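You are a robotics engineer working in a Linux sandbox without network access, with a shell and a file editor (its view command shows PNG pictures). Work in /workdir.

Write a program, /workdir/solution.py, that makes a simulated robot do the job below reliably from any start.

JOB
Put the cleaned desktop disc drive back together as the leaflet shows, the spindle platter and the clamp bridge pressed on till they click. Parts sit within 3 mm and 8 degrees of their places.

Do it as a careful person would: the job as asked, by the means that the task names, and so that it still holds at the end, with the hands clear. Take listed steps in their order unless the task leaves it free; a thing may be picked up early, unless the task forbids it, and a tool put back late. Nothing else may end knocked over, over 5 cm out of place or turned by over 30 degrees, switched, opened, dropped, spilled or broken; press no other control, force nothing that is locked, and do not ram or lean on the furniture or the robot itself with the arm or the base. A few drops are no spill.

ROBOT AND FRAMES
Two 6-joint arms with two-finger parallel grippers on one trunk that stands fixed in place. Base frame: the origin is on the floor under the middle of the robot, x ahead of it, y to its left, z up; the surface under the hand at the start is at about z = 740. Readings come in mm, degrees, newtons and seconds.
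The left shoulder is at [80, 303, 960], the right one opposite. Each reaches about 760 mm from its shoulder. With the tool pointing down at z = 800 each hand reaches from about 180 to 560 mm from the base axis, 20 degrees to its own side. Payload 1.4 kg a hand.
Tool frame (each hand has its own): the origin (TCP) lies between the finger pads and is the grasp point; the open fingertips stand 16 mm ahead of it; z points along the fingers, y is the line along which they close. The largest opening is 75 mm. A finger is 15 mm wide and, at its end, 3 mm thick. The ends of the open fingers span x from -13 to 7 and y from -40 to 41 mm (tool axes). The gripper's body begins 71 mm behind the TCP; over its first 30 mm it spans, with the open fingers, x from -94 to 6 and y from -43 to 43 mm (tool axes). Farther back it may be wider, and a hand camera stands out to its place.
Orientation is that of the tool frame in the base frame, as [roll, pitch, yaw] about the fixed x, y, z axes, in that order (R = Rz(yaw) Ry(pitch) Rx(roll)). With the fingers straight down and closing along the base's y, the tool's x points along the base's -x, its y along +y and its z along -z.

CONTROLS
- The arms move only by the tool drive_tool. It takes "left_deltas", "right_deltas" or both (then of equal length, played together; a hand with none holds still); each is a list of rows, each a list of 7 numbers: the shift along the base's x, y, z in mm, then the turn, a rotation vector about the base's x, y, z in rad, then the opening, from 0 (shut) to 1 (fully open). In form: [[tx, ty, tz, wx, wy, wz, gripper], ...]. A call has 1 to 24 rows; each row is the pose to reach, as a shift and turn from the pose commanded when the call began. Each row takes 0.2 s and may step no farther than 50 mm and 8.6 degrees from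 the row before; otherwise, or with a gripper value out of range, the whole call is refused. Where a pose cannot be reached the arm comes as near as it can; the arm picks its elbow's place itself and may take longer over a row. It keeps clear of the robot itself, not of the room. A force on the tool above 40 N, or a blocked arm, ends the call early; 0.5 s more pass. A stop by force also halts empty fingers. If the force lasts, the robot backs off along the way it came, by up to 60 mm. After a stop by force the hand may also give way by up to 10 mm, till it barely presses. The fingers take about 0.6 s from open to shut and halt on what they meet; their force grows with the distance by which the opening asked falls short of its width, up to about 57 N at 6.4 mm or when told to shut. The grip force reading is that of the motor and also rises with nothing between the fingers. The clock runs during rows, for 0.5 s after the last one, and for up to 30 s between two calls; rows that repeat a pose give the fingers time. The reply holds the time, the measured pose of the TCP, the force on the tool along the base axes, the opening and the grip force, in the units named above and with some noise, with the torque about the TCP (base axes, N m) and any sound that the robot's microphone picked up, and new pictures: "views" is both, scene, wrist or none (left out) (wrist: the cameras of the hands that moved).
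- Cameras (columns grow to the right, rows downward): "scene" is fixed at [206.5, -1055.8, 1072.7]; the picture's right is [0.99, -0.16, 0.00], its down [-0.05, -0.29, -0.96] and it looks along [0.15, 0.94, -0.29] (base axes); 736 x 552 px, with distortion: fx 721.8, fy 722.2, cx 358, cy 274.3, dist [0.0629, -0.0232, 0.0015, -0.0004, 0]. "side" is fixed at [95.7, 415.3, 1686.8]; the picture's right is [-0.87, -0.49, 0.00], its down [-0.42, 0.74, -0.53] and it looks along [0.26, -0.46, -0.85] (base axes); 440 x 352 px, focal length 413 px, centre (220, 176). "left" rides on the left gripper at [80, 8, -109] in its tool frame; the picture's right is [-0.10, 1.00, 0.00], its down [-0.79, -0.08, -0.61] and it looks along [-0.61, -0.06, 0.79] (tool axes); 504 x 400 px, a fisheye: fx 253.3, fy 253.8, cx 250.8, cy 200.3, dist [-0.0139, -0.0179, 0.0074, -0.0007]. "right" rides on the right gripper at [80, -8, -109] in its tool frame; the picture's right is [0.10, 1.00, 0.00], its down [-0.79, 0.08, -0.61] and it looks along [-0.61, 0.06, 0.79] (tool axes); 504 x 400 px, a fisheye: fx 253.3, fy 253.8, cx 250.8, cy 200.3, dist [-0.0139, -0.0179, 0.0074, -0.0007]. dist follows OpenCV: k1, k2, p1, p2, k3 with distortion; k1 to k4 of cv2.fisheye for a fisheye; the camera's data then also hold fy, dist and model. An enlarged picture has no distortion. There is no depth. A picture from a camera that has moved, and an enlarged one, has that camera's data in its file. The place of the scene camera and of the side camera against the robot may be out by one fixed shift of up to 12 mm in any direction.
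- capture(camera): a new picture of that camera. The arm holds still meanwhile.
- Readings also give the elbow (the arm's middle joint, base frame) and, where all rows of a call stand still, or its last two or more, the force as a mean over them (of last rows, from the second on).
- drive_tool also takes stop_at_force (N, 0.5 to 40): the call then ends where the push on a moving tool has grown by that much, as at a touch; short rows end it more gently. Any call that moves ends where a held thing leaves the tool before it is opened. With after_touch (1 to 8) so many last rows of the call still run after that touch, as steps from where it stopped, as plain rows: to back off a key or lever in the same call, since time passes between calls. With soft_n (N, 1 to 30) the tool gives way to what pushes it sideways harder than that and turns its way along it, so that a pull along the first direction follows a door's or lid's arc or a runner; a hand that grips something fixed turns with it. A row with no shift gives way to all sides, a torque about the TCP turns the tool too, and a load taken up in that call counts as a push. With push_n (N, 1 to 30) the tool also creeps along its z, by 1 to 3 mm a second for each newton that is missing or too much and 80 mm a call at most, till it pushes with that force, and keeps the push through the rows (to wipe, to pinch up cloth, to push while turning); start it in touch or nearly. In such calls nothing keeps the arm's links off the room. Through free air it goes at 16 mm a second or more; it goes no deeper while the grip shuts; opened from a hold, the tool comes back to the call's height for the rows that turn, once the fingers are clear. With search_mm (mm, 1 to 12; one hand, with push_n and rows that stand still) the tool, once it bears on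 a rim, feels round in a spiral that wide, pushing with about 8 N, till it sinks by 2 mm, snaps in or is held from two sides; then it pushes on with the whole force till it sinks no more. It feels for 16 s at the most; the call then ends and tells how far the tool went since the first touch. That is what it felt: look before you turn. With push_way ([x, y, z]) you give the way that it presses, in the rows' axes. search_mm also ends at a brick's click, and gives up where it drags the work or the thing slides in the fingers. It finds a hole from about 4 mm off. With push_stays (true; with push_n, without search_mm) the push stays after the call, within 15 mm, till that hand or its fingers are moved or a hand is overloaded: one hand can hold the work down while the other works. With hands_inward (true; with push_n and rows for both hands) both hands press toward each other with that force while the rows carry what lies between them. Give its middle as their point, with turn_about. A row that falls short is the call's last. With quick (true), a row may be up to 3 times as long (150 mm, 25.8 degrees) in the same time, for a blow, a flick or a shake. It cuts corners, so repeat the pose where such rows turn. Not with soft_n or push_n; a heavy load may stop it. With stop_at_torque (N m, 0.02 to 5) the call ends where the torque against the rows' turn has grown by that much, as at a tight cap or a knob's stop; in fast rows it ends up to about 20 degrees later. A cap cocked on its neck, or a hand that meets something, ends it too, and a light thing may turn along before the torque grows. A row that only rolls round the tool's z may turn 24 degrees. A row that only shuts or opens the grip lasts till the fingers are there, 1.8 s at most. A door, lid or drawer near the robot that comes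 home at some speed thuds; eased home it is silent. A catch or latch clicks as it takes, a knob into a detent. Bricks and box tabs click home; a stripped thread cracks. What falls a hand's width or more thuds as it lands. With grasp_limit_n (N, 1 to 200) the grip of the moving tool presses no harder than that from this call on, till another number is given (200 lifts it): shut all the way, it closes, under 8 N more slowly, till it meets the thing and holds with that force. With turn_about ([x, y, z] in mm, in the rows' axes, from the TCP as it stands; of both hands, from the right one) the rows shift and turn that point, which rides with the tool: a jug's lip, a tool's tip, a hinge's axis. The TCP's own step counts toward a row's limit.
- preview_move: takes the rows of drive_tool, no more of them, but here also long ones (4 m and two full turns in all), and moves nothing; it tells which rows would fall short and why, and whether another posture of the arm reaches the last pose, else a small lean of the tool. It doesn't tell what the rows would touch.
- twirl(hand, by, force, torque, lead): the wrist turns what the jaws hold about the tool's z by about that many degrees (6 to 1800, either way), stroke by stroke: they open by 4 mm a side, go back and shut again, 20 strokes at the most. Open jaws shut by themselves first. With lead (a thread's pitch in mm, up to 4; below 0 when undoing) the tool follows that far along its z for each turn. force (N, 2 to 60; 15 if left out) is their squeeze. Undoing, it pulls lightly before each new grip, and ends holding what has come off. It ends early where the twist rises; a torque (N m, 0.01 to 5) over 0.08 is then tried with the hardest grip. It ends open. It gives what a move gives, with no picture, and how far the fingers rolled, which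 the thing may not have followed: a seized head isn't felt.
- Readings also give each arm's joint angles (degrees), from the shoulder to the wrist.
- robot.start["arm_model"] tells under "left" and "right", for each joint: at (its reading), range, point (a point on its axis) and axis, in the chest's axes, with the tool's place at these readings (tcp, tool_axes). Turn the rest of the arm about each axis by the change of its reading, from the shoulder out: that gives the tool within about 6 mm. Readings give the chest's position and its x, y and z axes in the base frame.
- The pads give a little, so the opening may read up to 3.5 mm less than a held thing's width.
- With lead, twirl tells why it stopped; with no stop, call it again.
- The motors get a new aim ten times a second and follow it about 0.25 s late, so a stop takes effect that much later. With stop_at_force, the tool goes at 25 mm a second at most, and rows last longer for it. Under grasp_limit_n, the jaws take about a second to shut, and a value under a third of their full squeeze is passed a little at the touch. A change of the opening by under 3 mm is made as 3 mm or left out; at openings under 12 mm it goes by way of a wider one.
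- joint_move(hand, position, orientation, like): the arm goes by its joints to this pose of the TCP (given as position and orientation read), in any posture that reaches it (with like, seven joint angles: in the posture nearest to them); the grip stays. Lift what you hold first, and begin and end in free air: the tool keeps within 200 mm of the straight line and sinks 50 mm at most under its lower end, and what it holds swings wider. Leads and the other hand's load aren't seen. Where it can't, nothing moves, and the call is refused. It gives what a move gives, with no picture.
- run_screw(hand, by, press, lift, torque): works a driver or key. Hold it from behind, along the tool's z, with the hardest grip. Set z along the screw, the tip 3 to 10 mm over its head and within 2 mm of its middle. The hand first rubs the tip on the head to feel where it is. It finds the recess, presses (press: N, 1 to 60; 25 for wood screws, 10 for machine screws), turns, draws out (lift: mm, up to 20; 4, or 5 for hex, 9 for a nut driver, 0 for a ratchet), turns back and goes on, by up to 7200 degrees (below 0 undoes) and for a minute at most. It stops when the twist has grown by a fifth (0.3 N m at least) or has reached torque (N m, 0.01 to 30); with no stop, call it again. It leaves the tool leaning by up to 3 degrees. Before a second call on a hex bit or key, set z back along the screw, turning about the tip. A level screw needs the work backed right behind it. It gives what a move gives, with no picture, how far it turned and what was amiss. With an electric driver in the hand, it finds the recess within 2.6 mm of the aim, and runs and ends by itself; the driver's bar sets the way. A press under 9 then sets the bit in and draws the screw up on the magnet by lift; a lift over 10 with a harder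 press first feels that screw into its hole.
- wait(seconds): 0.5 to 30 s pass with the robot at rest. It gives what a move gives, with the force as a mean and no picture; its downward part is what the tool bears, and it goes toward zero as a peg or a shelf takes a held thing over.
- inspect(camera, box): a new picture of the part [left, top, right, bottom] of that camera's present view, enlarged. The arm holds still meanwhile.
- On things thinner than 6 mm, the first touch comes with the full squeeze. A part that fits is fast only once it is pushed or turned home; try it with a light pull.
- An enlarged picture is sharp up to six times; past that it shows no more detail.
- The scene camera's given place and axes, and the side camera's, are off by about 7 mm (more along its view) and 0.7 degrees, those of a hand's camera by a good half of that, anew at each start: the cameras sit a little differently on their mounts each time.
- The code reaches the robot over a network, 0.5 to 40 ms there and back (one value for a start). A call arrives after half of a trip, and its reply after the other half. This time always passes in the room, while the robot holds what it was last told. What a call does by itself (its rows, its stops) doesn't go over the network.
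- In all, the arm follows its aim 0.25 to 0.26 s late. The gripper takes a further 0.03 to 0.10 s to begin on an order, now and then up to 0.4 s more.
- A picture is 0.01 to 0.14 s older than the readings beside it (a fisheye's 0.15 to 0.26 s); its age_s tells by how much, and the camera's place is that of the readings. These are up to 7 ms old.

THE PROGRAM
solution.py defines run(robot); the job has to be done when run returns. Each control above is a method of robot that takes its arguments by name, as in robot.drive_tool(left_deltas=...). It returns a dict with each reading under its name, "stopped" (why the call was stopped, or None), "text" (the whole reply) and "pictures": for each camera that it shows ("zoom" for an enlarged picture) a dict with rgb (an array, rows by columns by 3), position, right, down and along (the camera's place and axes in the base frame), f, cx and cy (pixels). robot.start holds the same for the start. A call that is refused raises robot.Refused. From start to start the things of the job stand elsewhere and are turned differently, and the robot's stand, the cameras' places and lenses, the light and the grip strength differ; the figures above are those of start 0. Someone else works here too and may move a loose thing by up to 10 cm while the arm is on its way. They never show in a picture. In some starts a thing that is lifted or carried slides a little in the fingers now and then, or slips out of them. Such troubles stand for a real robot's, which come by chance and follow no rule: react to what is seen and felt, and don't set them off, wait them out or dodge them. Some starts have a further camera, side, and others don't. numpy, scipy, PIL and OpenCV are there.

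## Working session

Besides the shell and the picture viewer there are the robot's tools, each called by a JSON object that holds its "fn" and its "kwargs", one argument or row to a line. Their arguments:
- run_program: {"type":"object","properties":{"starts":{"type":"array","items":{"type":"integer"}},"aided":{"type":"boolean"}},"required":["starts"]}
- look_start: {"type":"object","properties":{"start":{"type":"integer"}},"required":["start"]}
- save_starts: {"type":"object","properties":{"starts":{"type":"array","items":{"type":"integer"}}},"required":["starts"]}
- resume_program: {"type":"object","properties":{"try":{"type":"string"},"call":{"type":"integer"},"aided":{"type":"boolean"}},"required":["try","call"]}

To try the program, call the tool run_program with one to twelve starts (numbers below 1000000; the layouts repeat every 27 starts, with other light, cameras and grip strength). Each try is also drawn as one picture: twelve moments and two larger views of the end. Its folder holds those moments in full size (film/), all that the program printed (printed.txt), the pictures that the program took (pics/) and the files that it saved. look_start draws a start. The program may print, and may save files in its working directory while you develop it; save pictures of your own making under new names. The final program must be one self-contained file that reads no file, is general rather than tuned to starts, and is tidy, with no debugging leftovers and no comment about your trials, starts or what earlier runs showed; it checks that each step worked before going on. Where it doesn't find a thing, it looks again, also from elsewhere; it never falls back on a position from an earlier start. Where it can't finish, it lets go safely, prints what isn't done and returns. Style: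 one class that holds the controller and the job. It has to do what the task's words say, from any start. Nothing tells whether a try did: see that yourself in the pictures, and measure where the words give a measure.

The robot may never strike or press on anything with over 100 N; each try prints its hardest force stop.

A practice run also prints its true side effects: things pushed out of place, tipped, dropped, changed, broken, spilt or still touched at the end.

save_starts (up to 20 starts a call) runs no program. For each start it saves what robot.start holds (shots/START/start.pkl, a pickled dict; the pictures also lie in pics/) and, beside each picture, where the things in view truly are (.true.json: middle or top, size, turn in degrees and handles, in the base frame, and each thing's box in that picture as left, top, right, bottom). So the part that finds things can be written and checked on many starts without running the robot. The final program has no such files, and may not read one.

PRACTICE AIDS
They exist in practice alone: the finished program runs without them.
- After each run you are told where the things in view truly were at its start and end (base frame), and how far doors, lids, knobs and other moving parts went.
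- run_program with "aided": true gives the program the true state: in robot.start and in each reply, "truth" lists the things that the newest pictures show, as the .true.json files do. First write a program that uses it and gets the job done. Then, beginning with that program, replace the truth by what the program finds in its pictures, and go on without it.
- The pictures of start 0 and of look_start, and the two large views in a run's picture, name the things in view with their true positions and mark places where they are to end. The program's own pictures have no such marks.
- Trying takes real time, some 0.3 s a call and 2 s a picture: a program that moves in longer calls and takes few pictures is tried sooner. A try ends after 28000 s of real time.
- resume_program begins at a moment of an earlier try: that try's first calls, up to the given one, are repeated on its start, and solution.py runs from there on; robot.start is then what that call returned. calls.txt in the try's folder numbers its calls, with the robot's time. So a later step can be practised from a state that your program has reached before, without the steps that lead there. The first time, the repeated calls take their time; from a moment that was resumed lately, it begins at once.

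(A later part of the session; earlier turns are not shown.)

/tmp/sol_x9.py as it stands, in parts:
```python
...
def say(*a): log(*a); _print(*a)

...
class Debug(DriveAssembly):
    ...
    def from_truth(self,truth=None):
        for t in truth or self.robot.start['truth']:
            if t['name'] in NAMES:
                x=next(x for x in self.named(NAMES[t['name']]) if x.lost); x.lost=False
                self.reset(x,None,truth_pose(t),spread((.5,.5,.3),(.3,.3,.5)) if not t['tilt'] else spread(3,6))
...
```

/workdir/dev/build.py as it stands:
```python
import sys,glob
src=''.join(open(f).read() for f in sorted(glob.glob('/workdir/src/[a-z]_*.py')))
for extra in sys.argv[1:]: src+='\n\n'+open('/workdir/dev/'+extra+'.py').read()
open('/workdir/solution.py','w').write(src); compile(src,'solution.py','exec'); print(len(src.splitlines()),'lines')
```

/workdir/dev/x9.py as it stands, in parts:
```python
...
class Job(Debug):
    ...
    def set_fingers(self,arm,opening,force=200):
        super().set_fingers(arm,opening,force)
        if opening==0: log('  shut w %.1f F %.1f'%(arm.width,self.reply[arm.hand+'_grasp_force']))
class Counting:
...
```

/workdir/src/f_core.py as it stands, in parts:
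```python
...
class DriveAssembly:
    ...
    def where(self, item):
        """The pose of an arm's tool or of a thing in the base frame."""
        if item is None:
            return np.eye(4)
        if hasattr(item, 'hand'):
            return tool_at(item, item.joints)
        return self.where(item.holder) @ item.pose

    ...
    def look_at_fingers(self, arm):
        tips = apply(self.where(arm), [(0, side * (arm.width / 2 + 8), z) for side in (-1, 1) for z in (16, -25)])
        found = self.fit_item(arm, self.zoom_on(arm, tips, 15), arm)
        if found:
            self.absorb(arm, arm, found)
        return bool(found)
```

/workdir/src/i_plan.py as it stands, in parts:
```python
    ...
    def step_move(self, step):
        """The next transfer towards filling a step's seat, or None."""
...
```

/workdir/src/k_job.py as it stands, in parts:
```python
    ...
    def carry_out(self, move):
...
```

```bash
cd /workdir; export OMP_NUM_THREADS=1 OPENBLAS_NUM_THREADS=1; ls -d runs/02[3-6]*; for d in runs/02[4-6]_*; do echo $d; head -c 1500 $d/printed.txt | head -18 | cut -c1-150; done 2>/dev/null | head -120
```

```text
runs/023_start0
runs/023_start1
runs/023_start12
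runs/023_start13
runs/023_start22
runs/023_start23
runs/023_start24
runs/023_start25
runs/023_start26
runs/023_start6
runs/024_start12
runs/024_start21
runs/024_start25
runs/024_start26
runs/025_start21
runs/025_start25
runs/026_start12
runs/026_start21
runs/024_start12
f105 Setback: the right arm was stopped (out of reach).
f111 Setback: the damper was not gripped well.
f113 Setback: the damper has slipped out of the fingers.
f138 Setback: the damper was not gripped well.
f210 Setback: the damper does not go in.
f216 Setback: the damper was not gripped well.
f291 Setback: the right arm was stopped (stopped in row 2 (right hand): the force on the tool passed its limit at 45 N (the readings are from after th
f292 Setback: the right arm was stopped (out of reach).
f296 Setback: the damper was not gripped well.
f300 Setback: the damper was not gripped well.
f321 Setback: the damper was not gripped well.
f325 Setback: the damper was not gripped well.
f385 Setback: the damper does not go in.
f389 Setback: the right arm was stopped (stopped in row 3 (right hand): the force on the tool passed its limit at 40 N (the readings are from after th
f411 Setback: the damper is not where it should be.
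f423 Setback: the damper has slipped out of the fingers.
f692 Setback: the bridge does not go in.
f765 Setback: the bridge does not go in.
runs/024_start21
f170 Setback: the damper does not go in.
f176 Setback: the damper was not gripped well.
f216 Setback: the damper was not gripped well.
f277 Setback: the damper was not gripped well.
f299 Setback: the yellow gear was not gripped well.
f303 Setback: the yellow gear was not gripped well.
f389 Setback: the platter is not where it should be.
f422 Setback: the pickup has slipped out of the fingers.
f544 Setback: the bridge does not go in.
f617 Setback: the bridge does not go in.
f690 Setback: the bridge does not go in.
f691 Setback: the left arm was stopped (stopped in row 8 (left hand): the force on the tool passed its limit at 40 N (the readings are from after the 
f764 Setback: the bridge does not go in.
f765 Setback: the left arm was stopped (stopped in row 6 (left hand): the force on the tool passed its limit at 41 N (the readings are from after the 
f768 Setback: the bridge is not where it should be.
f807 Setback: there is no way to go on with the bridge.
f807 Not fitted: bridge, clamp.
moves 32 plunges 61 real 1830
runs/024_start25
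f143 Setback: the damper was not gripped well.
f212 Setback: the damper does not go in.
f280 Setback: the damper does not go in.
f291 Setback: the damper has slipped out of the fingers.
f400 Setback: the damper does not go in.
f406 Setback: the damper was not gripped well.
f472 Setback: the damper does not go in.
f543 Setback: the damper does not go in.
f545 Not fitted: damper, damper, yellow gear, red gear, white gear, deck, platter, pickup, loader, bridge, clamp.
moves 17 plunges 44 real 1198
runs/024_start26
f114 Setback: the damper was not gripped well.
f222 Setback: the damper does not go in.
f228 Setback: the damper was not gripped well.
f243 Setback: the left arm was stopped (out of reach).
f317 Setback: the damper does not go in.
f320 Setback: the damper is not where it should be.
f475 Setback: the damper is not where it should be.
f580 Setback: the damper is not where it should be.
f685 Setback: the damper is not where it should be.
f685 Not fitted: damper, yellow gear, red gear, white gear, deck, platter, pickup, loader, bridge, clamp.
moves 16 plunges 23 real 1272
runs/025_start21
f6 damper r 0 lim 3 dz 0 [ 0.6 -0.5 -0.1] w12.1 F2.3 1.3s w12.1 F2.2 w12.1 True z 766.0 tilt 1
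f10 damper r 0 lim 5 dz 0 [-0.2  0.6 -1.1] w10.4 F8.9 1.4s w10.4 F8.7 w11.2 True z 767.0 tilt 1
f14 damper r 0 lim 7.5 dz 0 [-0.5 -0.6 -0.3] w11.1 F5.7 1.5s w11.1 F5.2 w11.1 True z 766.0 tilt 1
SETBACK the damper is not where it should be
runs/025_start25
f6 damper r 0 lim 3 dz 0 [-0.1  1.2 -0.5] w7.2 F32.7 1.6s w8.4 F26.2 w8.4 True z 762.0 tilt 3
f10 damper r 0 lim 5 dz 0 [ 1.4 -1.   0.5] w10.3 F8.5 1.6s w10.3 F8.3 w10.3 True z 767.0 tilt 1
f14 damper r 10 lim 7.5 dz 0 [1.2 0.6 0.8] w11.0 F4.7 1.6s w11.0 F4.5 w11.0 True z 765.0 tilt 0
f18 damper r 10 lim 12 dz 0 [-0.3 -0.6 -0.2] w9.5 F11.7 1.6s w9.5 F11.8 w9.5 True z 768.0 tilt 1
f22 damper r 10 lim 20 dz 0 [-0.6  0.9  0.2] w8.7 F18.4 1.3s w8.7 F18.6 w8.7 True z 764.0 tilt 2
f26 damper r 10 lim 3 dz -1.5 [ 0.7 -1.   1. ] w10.6 F5.8 1.6s w10.6 F5.5 w10.6 True z 766.0 tilt 0
f30 damper r 10 lim 5 dz -1.5 [-0.2  0.5  0.9] w11.4 F3.6 1.4s w11.4 F3.7 w11.4 False z 764.0 tilt 0
f34 damper r 10 lim 7.5 dz -1.5 [1.3 1.7 1.1] w9.9 F11.0 1.4s w9.9 F11.1 w9.9 True z 764.0 tilt 1
f38 damper r 10 lim 12 dz -1.5 [-0.2  0.4  1.7] w9.1 F16.1 1.3s w9.1 F16.1 w9.1 True z 763.0 tilt 0
f42 damper r 10 lim 20 dz -1.5 [ 1.2 -0.5  1.3] w7.6 F31.1 1.7s w8.0 F31.2 w8.0 True z 764.0 tilt 0
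f46 red ge r 10 lim 7.5 dz 0 [-0.7  0.1 -0.1] w12.5 F6.6 1.9s w12.5 F7.1 w12.5 True z 767.0 tilt 0
f50 red ge r 10 lim 15 dz 0 [ 0.4  0.1 -1.1] w12.2 F15.4 1.4s w12.2 F14.9 w12.2 True z 769.0 tilt 0
f54 red ge r 10 lim 25 dz 0 [1.4 0.1 0.3] w12.2 F21.8 1.6s w12.2 F22.4 w12.2 True z 769.0 tilt 0
f58 red ge r 10 lim 200 dz 0 [ 1.6 -0.1  1.3] w11.8 F56.8 1.1s w11.8 F56.7 w11.8 True z 765.0 tilt 2
runs/026_start12
f6 (11, 6, 11) w11.2 F4.0 2.2s w11.2 F4.6 LEFT w11.2 True z 765.0 tilt 0
f10 (11, 200, 11) w9.8 F10.5 LEFT 1.1s w11.2 F2.5 w11.2 True z 768.0 tilt 1
SETBACK the damper has slipped out of the fingers
f17 (11, 6, 11) w11.2 F4.0 1.3s w11.2 F4.0 w11.2 True z 768.0 tilt 1
f21 (11, 200, 11) w11.4 F3.3 1.8s w11.2 F3.3 w11.2 True z 763.0 tilt 0
f25 (0, 6, 11.3) w11.2 F4.7 1.4s w11.7 F2.8 w11.7 True z 766.0 tilt 0
f29 (11, 6, 11) w11.2 F3.0 1.2s w11.2 F3.5 w11.2 True z 764.0 tilt 0
f33 (11, 200, 11) w11.4 F3.2 1.8s w11.4 F2.9 w11.4 True z 765.0 tilt 0
f37 (0, 6, 11.3) w11.1 F3.9 1.4s w11.5 F2.2 w11.5 True z 764.0 tilt 0
f41 (11, 6, 11) w11.2 F3.6 1.2s w11.2 F3.8 w11.2 True z 766.0 tilt 0
f45 (11, 200, 11) w11.5 F2.6 1.8s w11.5 F3.0 w11.4 True z 764.0 tilt 0
f49 (0, 6, 11.3) w7.3 F31.9 1.4s w11.4 F2.9 w11.4 True z 766.0 tilt 0
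f53 (11, 6, 11) w9.8 F10.2 1.2s w11.2 F3.4 w11.2 True z 766.0 tilt 0
f57 (11, 200, 11) w9.9 F9.4 0.8s w11.5 F3.0 w11.4 True z 766.0 tilt 1
f61 (0, 6, 11.3) w11.2 F4.6 1.4s w11.2 F4.6 w11.2 True z 766.0 tilt 1
runs/026_start21
f6 (11, 6, 11) w10.9 F6.9 1.1s w11.6 F3.9 w11.6 True z 766.0 tilt 1
SETBACK the damper has slipped out of the fingers
f10 (11, 200, 11) w11.6 F4.0 1.0s w11.6 F4.0 w11.6 True z 766.0 tilt 0
f14 (0, 6, 11.3) w11.2 F4.4 1.3s w11.2 F4.1 w11.2 True z 766.0 tilt 1
f18 (11, 6, 11) w11.2 F5.4 1.2s w11.2 F5.4 w11.2 False z 766.0 tilt 2
f22 (11, 200, 11) w11.4 F3.1 1.7s w11.2 F3.4 w11.2 True z 766.0 tilt 1
SETBACK the damper has slipped out of the fingers
f29 (11, 6, 11) w9.9 F10.7 1.0s w11.4 F3.1 w11.4 True z 766.0 tilt 0
f33 (11, 200, 11) w11.4 F3.9 1.7s w11.4 F3.3 w11.4 True z 765.0 tilt 0
f37 (0, 6, 11.3) w8.2 F29.2 1.9s w11.6 F3.1 w11.6 True z 767.0 tilt 1
f41 (11, 6, 11) w9.5 F12.2 LEFT 1.6s w14.5 F0.0 LEFT w11.2 False z 744.0 tilt 0
f45 (11, 200, 11) w11.2 F3.5 2.3s w11.2 F4.0 w11.2 True z 767.0 tilt 1
f49 (0, 6, 11.3) w7.7 F33.9 1.5s w11.1 F0.0 w11.6 True z 767.0 tilt 1
f53 (11, 6, 11) w11.2 F4.3 1.2s w11.2 F3.9 w11.2 True z 766.0 tilt 1
f57 (11, 200, 11) w11.4 F3.2 1.7s w11.2 F2.9 w11.2 True z 765.0 tilt 0
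f61 (0, 6, 11.3) w9.7 F12.1 1.2s w11.6 F3.0 w11.6 True z 765.0 tilt 1
```

```bash
cd /workdir; for s in 25 26; do grep -E "^==|picked|offset|Setback|seated" runs/024_start$s/log.txt | cut -c1-100 | grep -A9 -E "picked w (7|8|9|10|11|12)\." | head -62; done
```

```text
  picked w 11.4 F 3.6 [ 0.2 -0.1  1.6] [ 0.1 -0.1  0.1]
  offset [ 3.2 -0.8 18.1 -0.1  0.2 95.5] [-0.4, -0.1, -0.4]
  offset [ 0.4 -0.3  9.1  0.2 -0.1 95.7] [0.2, 0.4, 0.7]
  offset [ 0.1 -1.4  1.2  2.9  1.7 95.6] [-0.9, -1.9, 1.2]
  seated damper [ 0.3 -0.7  0.8  0.4 -0.  95.6]
== damper R20 w13 SEAT [1.6] t=156 real 251 call 181
  picked w 11.4 F 2.2 [1.4 1.8 2.2] [ 0.7 -0.1 -0.1]
  offset [ 0.2 -2.4 19.5 -0.1  0.2 35.8] [-4.3, -1.5, 1.1]
  offset [ 0.1 -0.8  9.8 -0.2 -0.2 35.7] [-1.3, -0.9, -0.1]
  offset [-0.  -0.   0.2  0.2 -0.1 35.7] [-0.4, -0.1, -1.0]
  seated damper [ 0.   0.1  0.3  0.3 -0.1 35.7]
== damper R0 w13 SEAT [0.3] t=183 real 287 call 209
f143 Setback: the damper was not gripped well.
== damper R0 w13 SEAT [0.3] t=200 real 304 call 224
  picked w 11.4 F 5.0 [ 1.4  0.7 -1.2] [-0.1  0.  -0.2]
  offset [ 0.4  0.5 19.3 -0.1  0.3 -0.3] [-1.4, -0.2, -0.2]
  offset [-0.1 -0.6  9.3 -0.3 -0.1 -0.2] [-0.6, 0.0, 1.1]
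  offset [-3.  -1.7  4.  -1.3  1.9 -0.2] [-0.1, -0.4, 1.0]
  offset [-0.8  0.6 19.2  1.3 -2.2  0.1] [1.2, 0.9, -0.1]
  offset [ 0.   1.1 20.   0.1  0.   0.1] [0.6, -1.1, 5.7]
  offset [-0.8 -1.9 18.9 -0.2 -0.1  0.3] [0.6, 0.1, 0.6]
  offset [-1.  -1.1 11.8  0.   0.2  0. ] [-0.7, -0.6, 0.6]
  offset [-3.4 -2.5  5.9 -1.4  3.6  0.3] [-0.2, -0.8, -0.8]
  offset [-1.   0.4 19.3  1.2 -3.   0.3] [1.1, 1.2, 0.0]
--
  picked w 11.4 F 3.1 [1.  0.5 0.5] [ 0.4  0.3 -0.1]
  offset [ 0.9 -0.4 18.7 -0.5 -0.2 -0.2] [-0.6, 0.2, 1.5]
  offset [ 0.3 -0.4 10.5  0.1  0.   0. ] [-0.8, 0.1, 0.6]
  offset [-2.8 -1.9  4.2 -0.7  2.3 -0.3] [-0.6, -0.6, 0.7]
  offset [-0.1  0.2 19.7  0.1 -2.8  0.3] [-0.5, 0.1, 0.0]
  offset [-1.3 -1.1 10.3 -0.4  0.   0.1] [0.4, 0.4, 1.0]
  offset [-3.  -2.   4.9 -0.5  2.9 -0.4] [0.3, -0.2, 1.5]
  offset [ 0.2  1.4 21.   1.7 -3.2 -0.1] [1.0, 0.7, 0.6]
  offset [ 1.  -0.2 20.6  0.1  0.1 -0.1] [1.1, -0.7, 6.0]
  offset [-5.5 -0.6 21.3  0.3  0.1  0. ] [-0.2, 0.1, 0.7]
--
  picked w 11.0 F 3.5 [-0.7 -0.6  3.1] [  5.  -10.3  -0.4]
  offset [ 1.7  2.2 21.4  0.3 -0.2 -0.4] [-1.5, 0.0, -0.1]
f291 Setback: the damper has slipped out of the fingers.
== damper R0 w13 SEAT [0.3] t=482 real 717 call 550
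  picked w 11.4 F 3.6 [ 2.4 -0.3  2.3] [ 0.9 -0.4  0. ]
  offset [ 3.1  3.1 21.3  0.3 -0.4 35.4] [0.7, 0.3, 0.7]
  offset [-0.7 -0.4 10.5  0.3 -0.1 35.9] [-0.4, -0.3, 0.3]
  offset [-0.7 -0.4 10.   0.8  0.3 35.9] [0.9, 0.0, 1.9]
  offset [-0.5  0.1 22.5  0.3 -0.1 35.9] [-1.8, -0.5, 0.2]
  offset [-0.3 -0.4 10.   0.1 -0.  35.6] [-0.2, 0.0, 0.6]
  offset [-1.7 -0.1 11.4  4.8  1.8 35.6] [2.2, 1.3, 1.1]
  offset [-1.1 -1.5 23.  -4.9 -1.2 35.6] [-1.5, -1.2, 0.1]
  offset [-3.6 -2.5 16.1  2.4  4.1 35.9] [-0.1, -0.1, 1.0]
  offset [-4.7 -0.9 24.5  1.   1.1 35.6] [-1.1, -1.5, 0.7]
--
  picked w 11.4 F 3.2 [-0.6 -0.  -0.6] [ 0.4  0.1 -0.1]
  offset [-2.4 -0.3 21.4 -0.1  0.2 35.8] [-0.1, -0.2, 0.1]
  offset [-2.2  1.6 17.8  0.5  0.3 35.5] [0.9, 0.5, 3.9]
  offset [-0.5  0.9 19.6  0.2  0.1 35.7] [-0.4, 0.0, -0.2]
  offset [-0.1  0.2 13.5 -0.2  0.  35.7] [-0.4, 1.1, 0.3]
  offset [-0.2  0.1  9.4  0.1  0.1 35.8] [0.3, 0.3, 1.1]
  offset [ 1.  -1.6 20.2  0.1 -0.1 35.6] [0.7, -0.1, 0.6]
  offset [-3.2 -2.1 15.   0.5  2.8 36. ] [-1.2, 0.6, 0.4]
  offset [-3.3 -1.7 12.9 -0.3  1.2 36.1] [-0.3, 0.3, 0.4]
  offset [-0.5  0.1 19.7 -0.4 -2.7 36.2] [0.0, -0.3, -0.6]
--
  picked w 11.6 F 2.9 [ 0.1 -0.2 -0.2] [ 0.3 -0.2 -0.4]
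  offset [-1.7  0.7 21.2  0.2  0.  -0.6] [-0.2, 0.5, 0.6]
  offset [ 0.2  0.1 12.1  0.   0.  -0.4] [1.0, -1.0, 0.2]
  offset [ 0.1  0.4  0.7 -0.3  0.  -0.4] [0.8, -0.2, 1.2]
  seated damper [ 0.1  0.4  0.8  0.  -0.  -0.4]
== damper R-10 w13 SEAT [0.5] t=156 real 247 call 169
f114 Setback: the damper was not gripped well.
== damper R-10 w13 SEAT [0.5] t=176 real 264 call 184
  picked w 11.1 F 4.2 [ 0.1 -0.1 -0. ] [0.6 0.1 0. ]
  offset [  -0.8    0.5   21.1   -0.2    0.1 -155.4] [-1.9, -1.1, 1.1]
  offset [   0.5    0.    12.6    0.1   -0.2 -155.3] [-0.3, 0.1, -0.2]
  offset [   0.4   -0.1    0.9    0.1    0.1 -155.1] [0.5, 0.2, 0.4]
  seated damper [   0.3   -0.9    1.1   -0.2    0.1 -155.2]
== damper R0 w13 SEAT [0.3] t=202 real 301 call 213
  picked w 11.3 F 3.5 [0.1 0.4 1. ] [0.2 0.2 0.2]
  offset [   1.6    2.3   19.7    0.4    0.1 -119. ] [0.2, 0.0, 1.3]
  offset [  -0.1   -2.    18.3   -0.2   -0.2 -119.2] [0.1, -0.2, 3.2]
  offset [   0.    -0.7   21.2    0.     0.2 -119.3] [1.8, 0.4, -1.0]
  offset [  -0.1   -0.1   12.8   -0.     0.2 -119.1] [-0.1, -0.2, 0.6]
  offset [  -0.3    0.5    1.     0.2    0.6 -119.2] [-1.2, -0.6, 2.0]
  seated damper [  -0.1    0.4    0.8    0.1   -0.  -119.2]
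== damper L0 w13 SEAT [0.5] t=240 real 353 call 253
  picked w 11.3 F 3.6 [-0.5 -0.6  0.2] [-0.8  1.3 -0.2]
  offset [ -0.    1.5  21.7   0.2   0.  -59.7] [-0.5, 0.8, 0.5]
  offset [  0.2  -0.5  10.7   0.1  -0.2 -59.5] [0.0, -0.5, -0.4]
  offset [  3.6  -1.2   5.9   1.9  -3.9 -59.5] [-1.2, -0.4, 0.0]
  offset [  0.6  -0.6  20.   -3.    0.8 -59.9] [1.8, -1.0, -1.0]
  offset [ -2.1  -1.4  20.8  -0.3   0.3 -60.1] [-0.4, 0.8, 4.3]
  offset [ -0.7  -0.3  21.   -0.3   0.2 -60.1] [1.1, -0.9, 0.8]
  offset [  2.6  -0.3   8.6   0.3  -0.7 -60. ] [-0.2, -0.1, 0.6]
  offset [  2.6  -0.2   3.3   0.1  -0.6 -59.9] [1.4, -1.0, 1.7]
  offset [  1.9  -0.   19.    0.5  -0.4 -60.3] [0.4, -0.2, -1.2]
--
  picked w 11.6 F 2.7 [-0.3 -0.3  1.9] [-6.6  9.2  0.1]
  offset [ -6.2  -4.2  34.9  -0.    0.2 -59.5] [4.5, -4.4, -1.1]
  offset [  5.    0.9  17.8  -2.6   6.8 -59.8] [0.5, 0.5, 4.0]
  offset [  2.5  -1.1  10.   -4.9  -0.2 -60.3] [-3.2, 4.5, -1.5]
f243 Setback: the left arm was stopped (out of reach).
== damper L0 w13 >(380,66,0) [2.3] t=401 real 581 call 413
== damper L0 w13 SEAT [0.1] t=413 real 598 call 421
  picked w 11.6 F 3.3 [0.4 0.3 3.1] [-5.3  9.8  0.2]
  offset [ -0.3  -0.5  31.7   0.3  -0.4 -59.3] [1.3, -0.8, -0.8]
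  offset [ -3.3  -1.7  19.2   1.1   0.3 -59.4] [0.6, -0.4, 2.6]
  offset [  0.4  -0.8  21.2   0.4  -0.4 -59.5] [1.0, -1.4, -0.7]
  offset [  1.   -0.2  11.1   0.7 -11.4 -59.2] [-1.3, 1.1, -0.4]
  offset [  1.3  -0.5   3.4  -0.4  -0.2 -59.3] [-0.4, 0.4, 1.9]
  offset [  1.   -0.3  21.   -0.2  -0.1 -59.8] [0.1, 0.8, -0.3]
  offset [  1.5   0.1  10.5   0.1  -0.3 -59.5] [0.0, 0.0, -0.1]
  offset [  1.3   0.    3.5   0.1  -0.3 -59.8] [-0.9, 0.1, 0.6]
  offset [ -0.4  -0.8  22.1  -0.   -0.1 -59.8] [-1.0, -0.1, 0.9]
```

```bash
cd /workdir; export OMP_NUM_THREADS=1 OPENBLAS_NUM_THREADS=1; cat > dev/x12.py <<'EOF'
class Soft(Job):
    def shut_on(self,arm,thing,grasp):
        self.set_fingers(arm,0,self.limit)
STATES=False
def run(robot):
    j=Soft(Counting(robot)); j.from_truth(); j.bare[:]=True; j.sited=True
    for arm in j.arms: j.look_at_fingers(arm)
    rng=np.random.default_rng(int(j.where(j.chassis)[0,3]))
    for step,lim in zip(j.steps[1:5],rng.permutation([7.5,10,15,30])):
        j.limit=lim; f0=Job.feels
        try:
            for k in range(3):
                m=j.step_move(step); j.carry_out(m)
                if step.part: break
            say('lim',lim,'ok plunges',Job.feels-f0)
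        except Setback as e:
            say('lim',lim,'SETBACK',e); break
EOF
python3 dev/build.py debug x9 x12
```

```text
2007 lines
```

{"fn": "run_program", "kwargs": {
  "starts": [21,26,12,25,3,22],
  "aided": true
}}

```text
start 21: the program ran to its end; ended at 81 s after 82 calls; force stops 0; side effects: none; picture: runs/030_start21/film.png
truly, at the start (base frame, mm): drive chassis middle [454.0, -10.0, 762.0], turned 94.0 degrees; controller board middle [550.0, -380.0, 753.0], turned -126.0 degrees; rubber damper middle [464.0, -364.0, 744.0], turned 13.0 degrees; rubber damper middle [313.0, -369.0, 744.0], turned 78.0 degrees; rubber damper middle [573.0, -79.0, 744.0], turned -46.0 degrees; rubber damper middle [618.0, -262.0, 744.0], turned -11.0 degrees; motor deck middle [416.0, -259.0, 754.0], turned -36.0 degrees; laser pickup middle [467.0, -439.0, 745.0], turned -93.0 degrees; large gear middle [549.0, -157.0, 747.0], turned 77.0 degrees; small gear middle [560.0, -480.0, 747.0], turned 136.0 degrees; medium gear middle [314.0, -46.0, 747.0], turned 176.0 degrees; disc loader middle [546.0, 171.0, 756.0], turned -83.0 degrees; clamp disc middle [619.0, -100.0, 746.0], turned -21.0 degrees; spindle platter middle [409.0, -450.0, 745.0], turned 133.0 degrees; clamp bridge middle [471.0, 293.0, 753.0], turned -7.0 degrees; antistatic pad middle [471.0, 293.0, 744.0], turned -97.0 degrees
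truly, at the end (base frame, mm): drive chassis middle [454.0, -10.0, 762.0], turned 94.0 degrees; controller board middle [550.0, -380.0, 753.0], turned -126.0 degrees; rubber damper middle [389.0, 23.0, 748.0], turned -39.0 degrees; rubber damper middle [395.0, -53.0, 748.0], turned 135.0 degrees; rubber damper middle [576.0, -80.0, 744.0], turned -49.0 degrees; rubber damper middle [618.0, -262.0, 744.0], turned -11.0 degrees; motor deck middle [416.0, -259.0, 754.0], turned -36.0 degrees; laser pickup middle [467.0, -439.0, 745.0], turned -93.0 degrees; large gear middle [549.0, -157.0, 747.0], turned 77.0 degrees; small gear middle [560.0, -480.0, 747.0], turned 136.0 degrees; medium gear middle [314.0, -46.0, 747.0], turned 176.0 degrees; disc loader middle [546.0, 171.0, 756.0], turned -83.0 degrees; clamp disc middle [619.0, -100.0, 746.0], turned -21.0 degrees; spindle platter middle [409.0, -450.0, 745.0], turned 133.0 degrees; clamp bridge middle [471.0, 293.0, 753.0], turned -7.0 degrees; antistatic pad middle [501.0, -259.0, 745.0], turned -77.0 degrees
lim 15.0 ok plunges 1
lim 10.0 ok plunges 1
lim 30.0 SETBACK the damper was not gripped well

start 26: the program ran to its end; ended at 51 s after 46 calls; force stops 0; side effects: none; picture: runs/030_start26/film.png
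truly, at the start (base frame, mm): drive chassis middle [461.0, 25.0, 762.0], turned 100.0 degrees; controller board middle [538.0, -316.0, 753.0], turned -99.0 degrees; rubber damper middle [259.0, -220.0, 744.0], turned -137.0 degrees; rubber damper middle [343.0, 24.0, 744.0], turned 94.0 degrees; rubber damper middle [307.0, -63.0, 744.0], turned -99.0 degrees; rubber damper middle [306.0, -488.0, 744.0], turned -45.0 degrees; motor deck middle [461.0, -198.0, 758.0], turned -156.0 degrees; laser pickup middle [422.0, -310.0, 745.0], turned 94.0 degrees; large gear middle [359.0, -201.0, 747.0], turned -87.0 degrees; small gear middle [323.0, -360.0, 747.0], turned 41.0 degrees; medium gear middle [576.0, -162.0, 747.0], turned 106.0 degrees; disc loader middle [456.0, 215.0, 756.0], turned -87.0 degrees; clamp disc middle [251.0, 47.0, 746.0], turned 107.0 degrees; spindle platter middle [524.0, -100.0, 745.0], turned -144.0 degrees; clamp bridge middle [526.0, 359.0, 753.0], turned -18.0 degrees; antistatic pad middle [493.0, -185.0, 745.0], turned -90.0 degrees
truly, at the end (base frame, mm): drive chassis middle [461.0, 25.0, 762.0], turned 100.0 degrees; controller board middle [538.0, -316.0, 753.0], turned -99.0 degrees; rubber damper middle [259.0, -220.0, 744.0], turned -137.0 degrees; rubber damper middle [343.0, 24.0, 744.0], turned 94.0 degrees; rubber damper middle [307.0, -63.0, 744.0], turned -97.0 degrees; rubber damper middle [406.0, -23.0, 748.0], turned 32.0 degrees; motor deck middle [461.0, -198.0, 758.0], turned -156.0 degrees; laser pickup middle [422.0, -310.0, 745.0], turned 94.0 degrees; large gear middle [359.0, -201.0, 747.0], turned -87.0 degrees; small gear middle [323.0, -360.0, 747.0], turned 41.0 degrees; medium gear middle [576.0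, -162.0, 747.0], turned 106.0 degrees; disc loader middle [456.0, 215.0, 756.0], turned -87.0 degrees; clamp disc middle [251.0, 47.0, 746.0], turned 107.0 degrees; spindle platter middle [524.0, -100.0, 745.0], turned -144.0 degrees; clamp bridge middle [526.0, 359.0, 753.0], turned -18.0 degrees; antistatic pad middle [493.0, -185.0, 745.0], turned -90.0 degrees
truly, parts that move: flat return box lid flap turns from 90 (shut) to 0 (open) degrees: 0 at the start, 0 to 0 on the way, 0 at the end
lim 10.0 ok plunges 1
lim 30.0 SETBACK the damper was not gripped well

start 12: the program ran to its end; ended at 116 s after 115 calls; force stops 0; side effects: none; picture: runs/030_start12/film.png
truly, at the start (base frame, mm): drive chassis middle [503.0, -100.0, 762.0], turned -92.0 degrees; controller board middle [627.0, -314.0, 753.0], turned -93.0 degrees; rubber damper middle [464.0, -401.0, 744.0], turned 28.0 degrees; rubber damper middle [623.0, -190.0, 744.0], turned 57.0 degrees; rubber damper middle [618.0, -240.0, 744.0], turned -133.0 degrees; rubber damper middle [313.0, -371.0, 744.0], turned 28.0 degrees; motor deck middle [507.0, -274.0, 758.0], turned 106.0 degrees; laser pickup middle [384.0, -538.0, 745.0], turned -40.0 degrees; large gear middle [350.0, -299.0, 747.0], turned -123.0 degrees; small gear middle [567.0, -502.0, 747.0], turned -166.0 degrees; medium gear middle [287.0, -196.0, 747.0], turned 168.0 degrees; disc loader middle [352.0, 93.0, 746.0], turned 178.0 degrees; clamp disc middle [373.0, -37.0, 746.0], turned 55.0 degrees; spindle platter middle [365.0, -442.0, 745.0], turned -119.0 degrees; clamp bridge middle [438.0, 275.0, 753.0], turned -8.0 degrees; antistatic pad middle [493.0, 100.0, 747.0], turned -90.0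 degrees
truly, at the end (base frame, mm): drive chassis middle [503.0, -100.0, 762.0], turned -92.0 degrees; controller board middle [627.0, -314.0, 753.0], turned -93.0 degrees; rubber damper middle [566.0, -63.0, 748.0], turned 61.0 degrees; rubber damper middle [623.0, -190.0, 744.0], turned 57.0 degrees; rubber damper middle [623.0, -239.0, 744.0], turned -135.0 degrees; rubber damper middle [564.0, -139.0, 748.0], turned 166.0 degrees; motor deck middle [507.0, -274.0, 758.0], turned 106.0 degrees; laser pickup middle [384.0, -538.0, 745.0], turned -40.0 degrees; large gear middle [350.0, -299.0, 747.0], turned -123.0 degrees; small gear middle [567.0, -502.0, 747.0], turned -166.0 degrees; medium gear middle [287.0, -196.0, 747.0], turned 168.0 degrees; disc loader middle [352.0, 93.0, 746.0], turned 178.0 degrees; clamp disc middle [373.0, -37.0, 746.0], turned 55.0 degrees; spindle platter middle [365.0, -442.0, 745.0], turned -119.0 degrees; clamp bridge middle [438.0, 275.0, 753.0], turned -8.0 degrees; antistatic pad middle [498.0, -294.0, 745.0], turned -105.0 degrees
lim 15.0 ok plunges 1
lim 10.0 ok plunges 3
lim 30.0 SETBACK the damper was not gripped well

start 25: the program ran to its end; ended at 102 s after 89 calls; force stops 0; side effects: none; picture: runs/030_start25/film.png
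truly, at the start (base frame, mm): drive chassis middle [515.0, -62.0, 762.0], turned 23.0 degrees; controller board middle [516.0, -409.0, 753.0], turned -91.0 degrees; rubber damper middle [375.0, -143.0, 744.0], turned 121.0 degrees; rubber damper middle [284.0, -30.0, 744.0], turned 19.0 degrees; rubber damper middle [416.0, -380.0, 744.0], turned -159.0 degrees; rubber damper middle [479.0, -355.0, 744.0], turned 35.0 degrees; motor deck middle [492.0, -267.0, 758.0], turned -94.0 degrees; laser pickup middle [509.0, -536.0, 745.0], turned -48.0 degrees; large gear middle [325.0, -345.0, 747.0], turned 115.0 degrees; small gear middle [352.0, -85.0, 747.0], turned 127.0 degrees; medium gear middle [358.0, -33.0, 747.0], turned -119.0 degrees; disc loader middle [473.0, 135.0, 756.0], turned -90.0 degrees; clamp disc middle [331.0, 27.0, 746.0], turned -112.0 degrees; spindle platter middle [318.0, -409.0, 745.0], turned -116.0 degrees; clamp bridge middle [560.0, 284.0, 753.0], turned -34.0 degrees; antistatic pad middle [477.0, 135.0, 747.0], turned -90.0 degrees
truly, at the end (base frame, mm): drive chassis middle [515.0, -62.0, 762.0], turned 23.0 degrees; controller board middle [516.0, -409.0, 753.0], turned -91.0 degrees; rubber damper middle [374.0, -144.0, 744.0], turned 122.0 degrees; rubber damper middle [525.0, 10.0, 748.0], turned 20.0 degrees; rubber damper middle [416.0, -380.0, 744.0], turned -159.0 degrees; rubber damper middle [456.0, -20.0, 748.0], turned 66.0 degrees; motor deck middle [492.0, -267.0, 758.0], turned -94.0 degrees; laser pickup middle [509.0, -536.0, 745.0], turned -48.0 degrees; large gear middle [325.0, -345.0, 747.0], turned 115.0 degrees; small gear middle [352.0, -85.0, 747.0], turned 127.0 degrees; medium gear middle [358.0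, -33.0, 747.0], turned -119.0 degrees; disc loader middle [473.0, 135.0, 756.0], turned -90.0 degrees; clamp disc middle [331.0, 27.0, 746.0], turned -112.0 degrees; spindle platter middle [318.0, -409.0, 745.0], turned -116.0 degrees; clamp bridge middle [560.0, 284.0, 753.0], turned -34.0 degrees; antistatic pad middle [516.0, -409.0, 744.0], turned -91.0 degrees
truly, parts that move: flat return box lid flap turns from 90 (shut) to 0 (open) degrees: 0 at the start, 0 to 0 on the way, 0 at the end
lim 15.0 ok plunges 1
lim 10.0 ok plunges 1
lim 7.5 SETBACK the damper was not gripped well

start 3: the program ran to its end; ended at 18 s after 14 calls; force stops 0; side effects: none; picture: runs/030_start3/film.png
truly, at the start (base frame, mm): drive chassis middle [464.0, 74.0, 762.0], turned -95.0 degrees; controller board middle [551.0, -214.0, 753.0], turned -77.0 degrees; rubber damper middle [579.0, 74.0, 744.0], turned -55.0 degrees; rubber damper middle [456.0, -291.0, 744.0], turned 45.0 degrees; rubber damper middle [302.0, 74.0, 744.0], turned -43.0 degrees; rubber damper middle [543.0, -397.0, 744.0], turned -41.0 degrees; motor deck middle [385.0, -384.0, 748.0], turned 142.0 degrees; laser pickup middle [388.0, -225.0, 745.0], turned 97.0 degrees; large gear middle [531.0, -62.0, 747.0], turned 45.0 degrees; small gear middle [320.0, -120.0, 747.0], turned 47.0 degrees; medium gear middle [470.0, -231.0, 747.0], turned 41.0 degrees; disc loader middle [484.0, 280.0, 756.0], turned -86.0 degrees; clamp disc middle [312.0, 306.0, 746.0], turned -67.0 degrees; spindle platter middle [648.0, -289.0, 745.0], turned 32.0 degrees; clamp bridge middle [501.0, 413.0, 753.0], turned -7.0 degrees; antistatic pad middle [551.0, -214.0, 744.0], turned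 -77.0 degrees
truly, at the end (base frame, mm): drive chassis middle [464.0, 74.0, 762.0], turned -95.0 degrees; controller board middle [551.0, -214.0, 753.0], turned -77.0 degrees; rubber damper middle [456.0, -291.0, 744.0], turned 45.0 degrees; rubber damper middle [302.0, 74.0, 744.0], turned -43.0 degrees; rubber damper middle [545.0, -396.0, 744.0], turned -47.0 degrees; motor deck middle [385.0, -384.0, 748.0], turned 142.0 degrees; laser pickup middle [388.0, -225.0, 745.0], turned 97.0 degrees; large gear middle [531.0, -62.0, 747.0], turned 45.0 degrees; small gear middle [320.0, -120.0, 747.0], turned 47.0 degrees; medium gear middle [470.0, -231.0, 747.0], turned 41.0 degrees; disc loader middle [484.0, 280.0, 756.0], turned -86.0 degrees; clamp disc middle [312.0, 306.0, 746.0], turned -67.0 degrees; spindle platter middle [648.0, -289.0, 745.0], turned 32.0 degrees; clamp bridge middle [501.0, 413.0, 753.0], turned -7.0 degrees; antistatic pad middle [551.0, -214.0, 744.0], turned -77.0 degrees; flat return box lid flap middle [468.0, -607.0, 741.0], turned to 0.0 degrees (shut 90.0, open 0.0)
truly, parts that move: flat return box lid flap turns from 90 (shut) to 0 (open) degrees: 0 at the start, 0 to 0 on the way, 0 at the end
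lim 7.5 SETBACK the damper was not gripped well

start 22: the program ran to its end; ended at 17 s after 13 calls; force stops 0; side effects: none; picture: runs/030_start22/film.png
truly, at the start (base frame, mm): drive chassis middle [468.0, 136.0, 762.0], turned 87.0 degrees; controller board middle [516.0, -214.0, 753.0], turned -96.0 degrees; rubber damper middle [370.0, -136.0, 744.0], turned -147.0 degrees; rubber damper middle [603.0, -74.0, 744.0], turned 107.0 degrees; rubber damper middle [633.0, -67.0, 744.0], turned 88.0 degrees; rubber damper middle [299.0, 139.0, 744.0], turned 171.0 degrees; motor deck middle [387.0, -239.0, 748.0], turned -100.0 degrees; laser pickup middle [637.0, -284.0, 745.0], turned 24.0 degrees; large gear middle [305.0, 247.0, 747.0], turned -146.0 degrees; small gear middle [393.0, -30.0, 747.0], turned 76.0 degrees; medium gear middle [434.0, -67.0, 747.0], turned -179.0 degrees; disc loader middle [498.0, 302.0, 756.0], turned -95.0 degrees; clamp disc middle [310.0, 406.0, 746.0], turned 94.0 degrees; spindle platter middle [343.0, -52.0, 745.0], turned -86.0 degrees; clamp bridge middle [514.0, 466.0, 753.0], turned 11.0 degrees; antistatic pad middle [502.0, 302.0, 747.0], turned -95.0 degrees
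truly, at the end (base frame, mm): drive chassis middle [468.0, 136.0, 762.0], turned 87.0 degrees; controller board middle [516.0, -214.0, 753.0], turned -96.0 degrees; rubber damper middle [369.0, -135.0, 744.0], turned -150.0 degrees; rubber damper middle [603.0, -74.0, 744.0], turned 107.0 degrees; rubber damper middle [633.0, -67.0, 744.0], turned 88.0 degrees; rubber damper middle [299.0, 139.0, 744.0], turned 171.0 degrees; motor deck middle [387.0, -239.0, 748.0], turned -100.0 degrees; laser pickup middle [637.0, -284.0, 745.0], turned 24.0 degrees; large gear middle [305.0, 247.0, 747.0], turned -146.0 degrees; small gear middle [393.0, -30.0, 747.0], turned 76.0 degrees; medium gear middle [434.0, -67.0, 747.0], turned -179.0 degrees; disc loader middle [498.0, 302.0, 756.0], turned -95.0 degrees; clamp disc middle [310.0, 406.0, 746.0], turned 94.0 degrees; spindle platter middle [343.0, -52.0, 745.0], turned -86.0 degrees; clamp bridge middle [514.0, 466.0, 753.0], turned 11.0 degrees; antistatic pad middle [516.0, -214.0, 744.0], turned -96.0 degrees
lim 30.0 SETBACK the damper was not gripped well
```

```bash
cd /workdir; for s in 21 26 12 25 3 22; do echo -- $s; grep -E "^==|shut|picked|offset|lim|seated|   !|r damper|l damper" runs/030_start$s/log.txt | cut -c1-110 | awk '/damper m=/{m=m" "$4; next} {if(m)print "     ",m; m=""; print}' ; done | head -170
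```

```text
-- 21
== damper R-10 w13 SEAT [0.5] t=0 real 5 call 2
       m=0.93 m=0.93
  shut w 9.0 F 17.6
       m=0.74
  picked w 9.0 F 17.2 [ 0.  -1.4 -0.5] [ 0.  -0.4 -0.1]
       m=0.80 m=0.82
  offset [-0.  -2.2 28.4 -0.8 -0.3 45. ] [-0.1, -0.1, -0.6]
       m=0.83
  offset [ 0.3 -0.  15.1  0.2 -0.  45.4] [0.9, 0.1, 0.2]
       m=0.88
  offset [-0.3  0.3  1.3 -0.   0.2 45.2] [0.1, 0.6, 1.7]
       m=0.96
  seated damper [-0.5  0.1  1.1  0.  -0.  45.2]
lim 15.0 ok plunges 1
== damper R-10 w13 SEAT [0.7] t=35 real 41 call 37
       m=0.93 m=0.94
  shut w 10.4 F 7.5
       m=0.84
  picked w 10.4 F 7.8 [ 0.2 -0.1  0.3] [-0. -0.  0.]
       m=0.82 m=0.89
  offset [  -2.8    0.4   18.8   -0.1    0.8 -131.4] [-1.0, -0.2, -0.3]
       m=0.75
  offset [  -0.1    0.2   13.9    0.1   -0.  -131.3] [-0.4, -0.4, -0.9]
       m=0.81
  offset [  -0.1    0.6    1.1    0.3   -0.1 -131.1] [-0.6, -0.5, 0.5]
       m=0.97
  seated damper [  -0.2    0.5    0.9    0.1    0.1 -131.1]
lim 10.0 ok plunges 1
== damper R20 w13 SEAT [1.2] t=67 real 77 call 70
       m=0.97 m=0.97
  shut w 8.2 F 26.3
       m=0.96
lim 30.0 SETBACK the damper was not gripped well
-- 26
== damper R0 w13 SEAT [0.8] t=0 real 4 call 2
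       m=0.95 m=0.95
  shut w 9.7 F 12.5
       m=0.82
  picked w 9.7 F 12.2 [ 0.5 -0.1  0.3] [-0.  -0.1 -0. ]
       m=0.86 m=0.90
  offset [ -2.9  -0.5  26.2  -0.3  -0.1 -72.1] [-0.4, 0.1, 1.0]
       m=0.86
  offset [ -0.3  -0.1  14.2  -0.1  -0.1 -72.1] [0.6, 0.6, 0.5]
       m=0.84
  offset [ -0.5   0.5   0.3   0.1   0.2 -72.1] [0.5, 0.4, 0.8]
       m=0.97
  seated damper [ -0.1  -0.1   0.4  -0.1  -0.3 -72.1]
lim 10.0 ok plunges 1
== damper R-10 w13 SEAT [0.8] t=41 real 43 call 37
       m=0.97 m=0.96
  shut w 8.1 F 30.5
       m=0.98
lim 30.0 SETBACK the damper was not gripped well
-- 12
== damper R28 w13 SEAT [2.5] t=0 real 4 call 2
       m=0.98 m=0.93
  shut w 9.4 F 12.4
       m=0.77
  picked w 9.4 F 12.5 [ 0.4 -0.7  1.2] [0.2 0.  0.7]
       m=0.71 m=0.80
  offset [  3.8   4.   26.5   0.4  -0.2 154.8] [-1.0, -0.6, 0.8]
       m=0.81
  offset [  0.1   0.1  14.6   0.1  -0.1 155.2] [-1.4, -0.6, 0.2]
       m=0.79
  offset [  0.4  -0.5   0.4   0.4  -0.2 155.3] [1.2, 0.0, 1.8]
       m=0.98
  seated damper [  0.1  -0.1   0.3   0.5  -0.6 155.3]
lim 15.0 ok plunges 1
== damper R-10 w13 SEAT [1.2] t=40 real 44 call 38
       m=0.95 m=0.93
  shut w 10.3 F 7.4
       m=0.89
  picked w 10.3 F 8.3 [ 2.2 -2.1  0.9] [ 0.  -0.   0.2]
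       m=0.80 m=0.88
  offset [  0.6  -0.9  25.5   0.3   0.3 -95.1] [1.4, 0.5, -0.3]
       m=0.88
  offset [ -1.3   1.9  17.5   0.2   0.3 -95.4] [-1.5, -0.7, 1.6]
       m=0.89 m=0.89
  offset [  0.3   0.6  24.7   0.1  -0.  -95.4] [0.2, 0.2, -0.8]
       m=0.89
  offset [ -0.9   2.2  17.6   0.1   0.2 -95.4] [0.3, -0.9, 1.7]
       m=0.88 m=0.90
  offset [  1.3  -2.3  23.    0.1  -0.1 -95.3] [1.2, 0.3, 0.0]
       m=0.90
  offset [ -0.    0.4  14.4   0.1  -0.1 -95.1] [-1.5, -0.5, 0.7]
       m=0.88
  offset [ -0.3   0.1   0.3   0.2   0.1 -95.5] [-0.4, -1.7, 1.4]
       m=0.95
  seated damper [ -0.3   0.1   0.5  -0.    0.1 -95.5]
lim 10.0 ok plunges 3
== damper R20 w13 SEAT [1.8] t=100 real 112 call 104
       m=0.97 m=0.97
  shut w 8.2 F 26.0
       m=0.97
lim 30.0 SETBACK the damper was not gripped well
-- 25
== damper R10 w13 SEAT [1.0] t=0 real 5 call 2
       m=0.97 m=0.98
  shut w 8.7 F 16.9
       m=0.74
  picked w 8.7 F 17.5 [ 0.8 -0.7  0.9] [0.1 0.  1.1]
       m=0.81 m=0.87
  offset [-2.3 -0.3 23.4 -0.   0.4 48.1] [-1.2, 0.2, 0.0]
       m=0.87
  offset [ 0.9 -0.  14.4 -0.2 -0.1 48. ] [1.7, 0.8, 0.5]
       m=0.78
  offset [-0.3 -0.1  0.2  0.2 -0.1 48.2] [0.8, 0.3, 1.7]
       m=0.97
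  seated damper [-0.6 -0.2  0.3  0.2  0.  48.2]
lim 15.0 ok plunges 1
== damper L20 w13 SEAT [2.0] t=40 real 46 call 39
       m=0.96 m=0.88
  shut w 10.3 F 9.3
       m=0.73
  picked w 10.3 F 9.2 [ 0.  -0.3  0.6] [-0.2  0.3  0.2]
       m=0.80 m=0.85
  offset [-0.2  1.2 22.9 -0.3  0.5 -0.4] [-0.6, -0.7, -0.7]
       m=0.74
  offset [ 0.1 -0.5 12.8  0.   0.3 -0.7] [0.3, -0.9, -0.2]
   f025 l damper none
   f026 l damper none
   f027 l damper none
   f028 l damper none
   f029 l damper none
  offset [-0.4 -0.2 -0.2  0.5  0.2 -0.3] [-2.4, 0.9, -0.8]
       m=0.78
  seated damper [-0.4 -0.1  0.   0.2 -0.  -0.3]
lim 10.0 ok plunges 1
== damper R10 w13 SEAT [0.2] t=79 real 85 call 74
       m=0.96 m=0.97
  shut w 10.6 F 20.0
       m=0.43 m=0.49 m=0.42 m=0.43 m=0.46 m=0.96
lim 7.5 SETBACK the damper was not gripped well
-- 3
== damper R10 w13 >(380,-22,0) [3.5] t=0 real 4 call 2
       m=0.98 m=0.95
  shut w 7.3 F 44.4
       m=0.95
lim 7.5 SETBACK the damper was not gripped well
-- 22
== damper R20 w13 SEAT [2.2] t=0 real 5 call 2
       m=0.97 m=0.98
  shut w 7.7 F 31.6
       m=0.99
lim 30.0 SETBACK the damper was not gripped well
```

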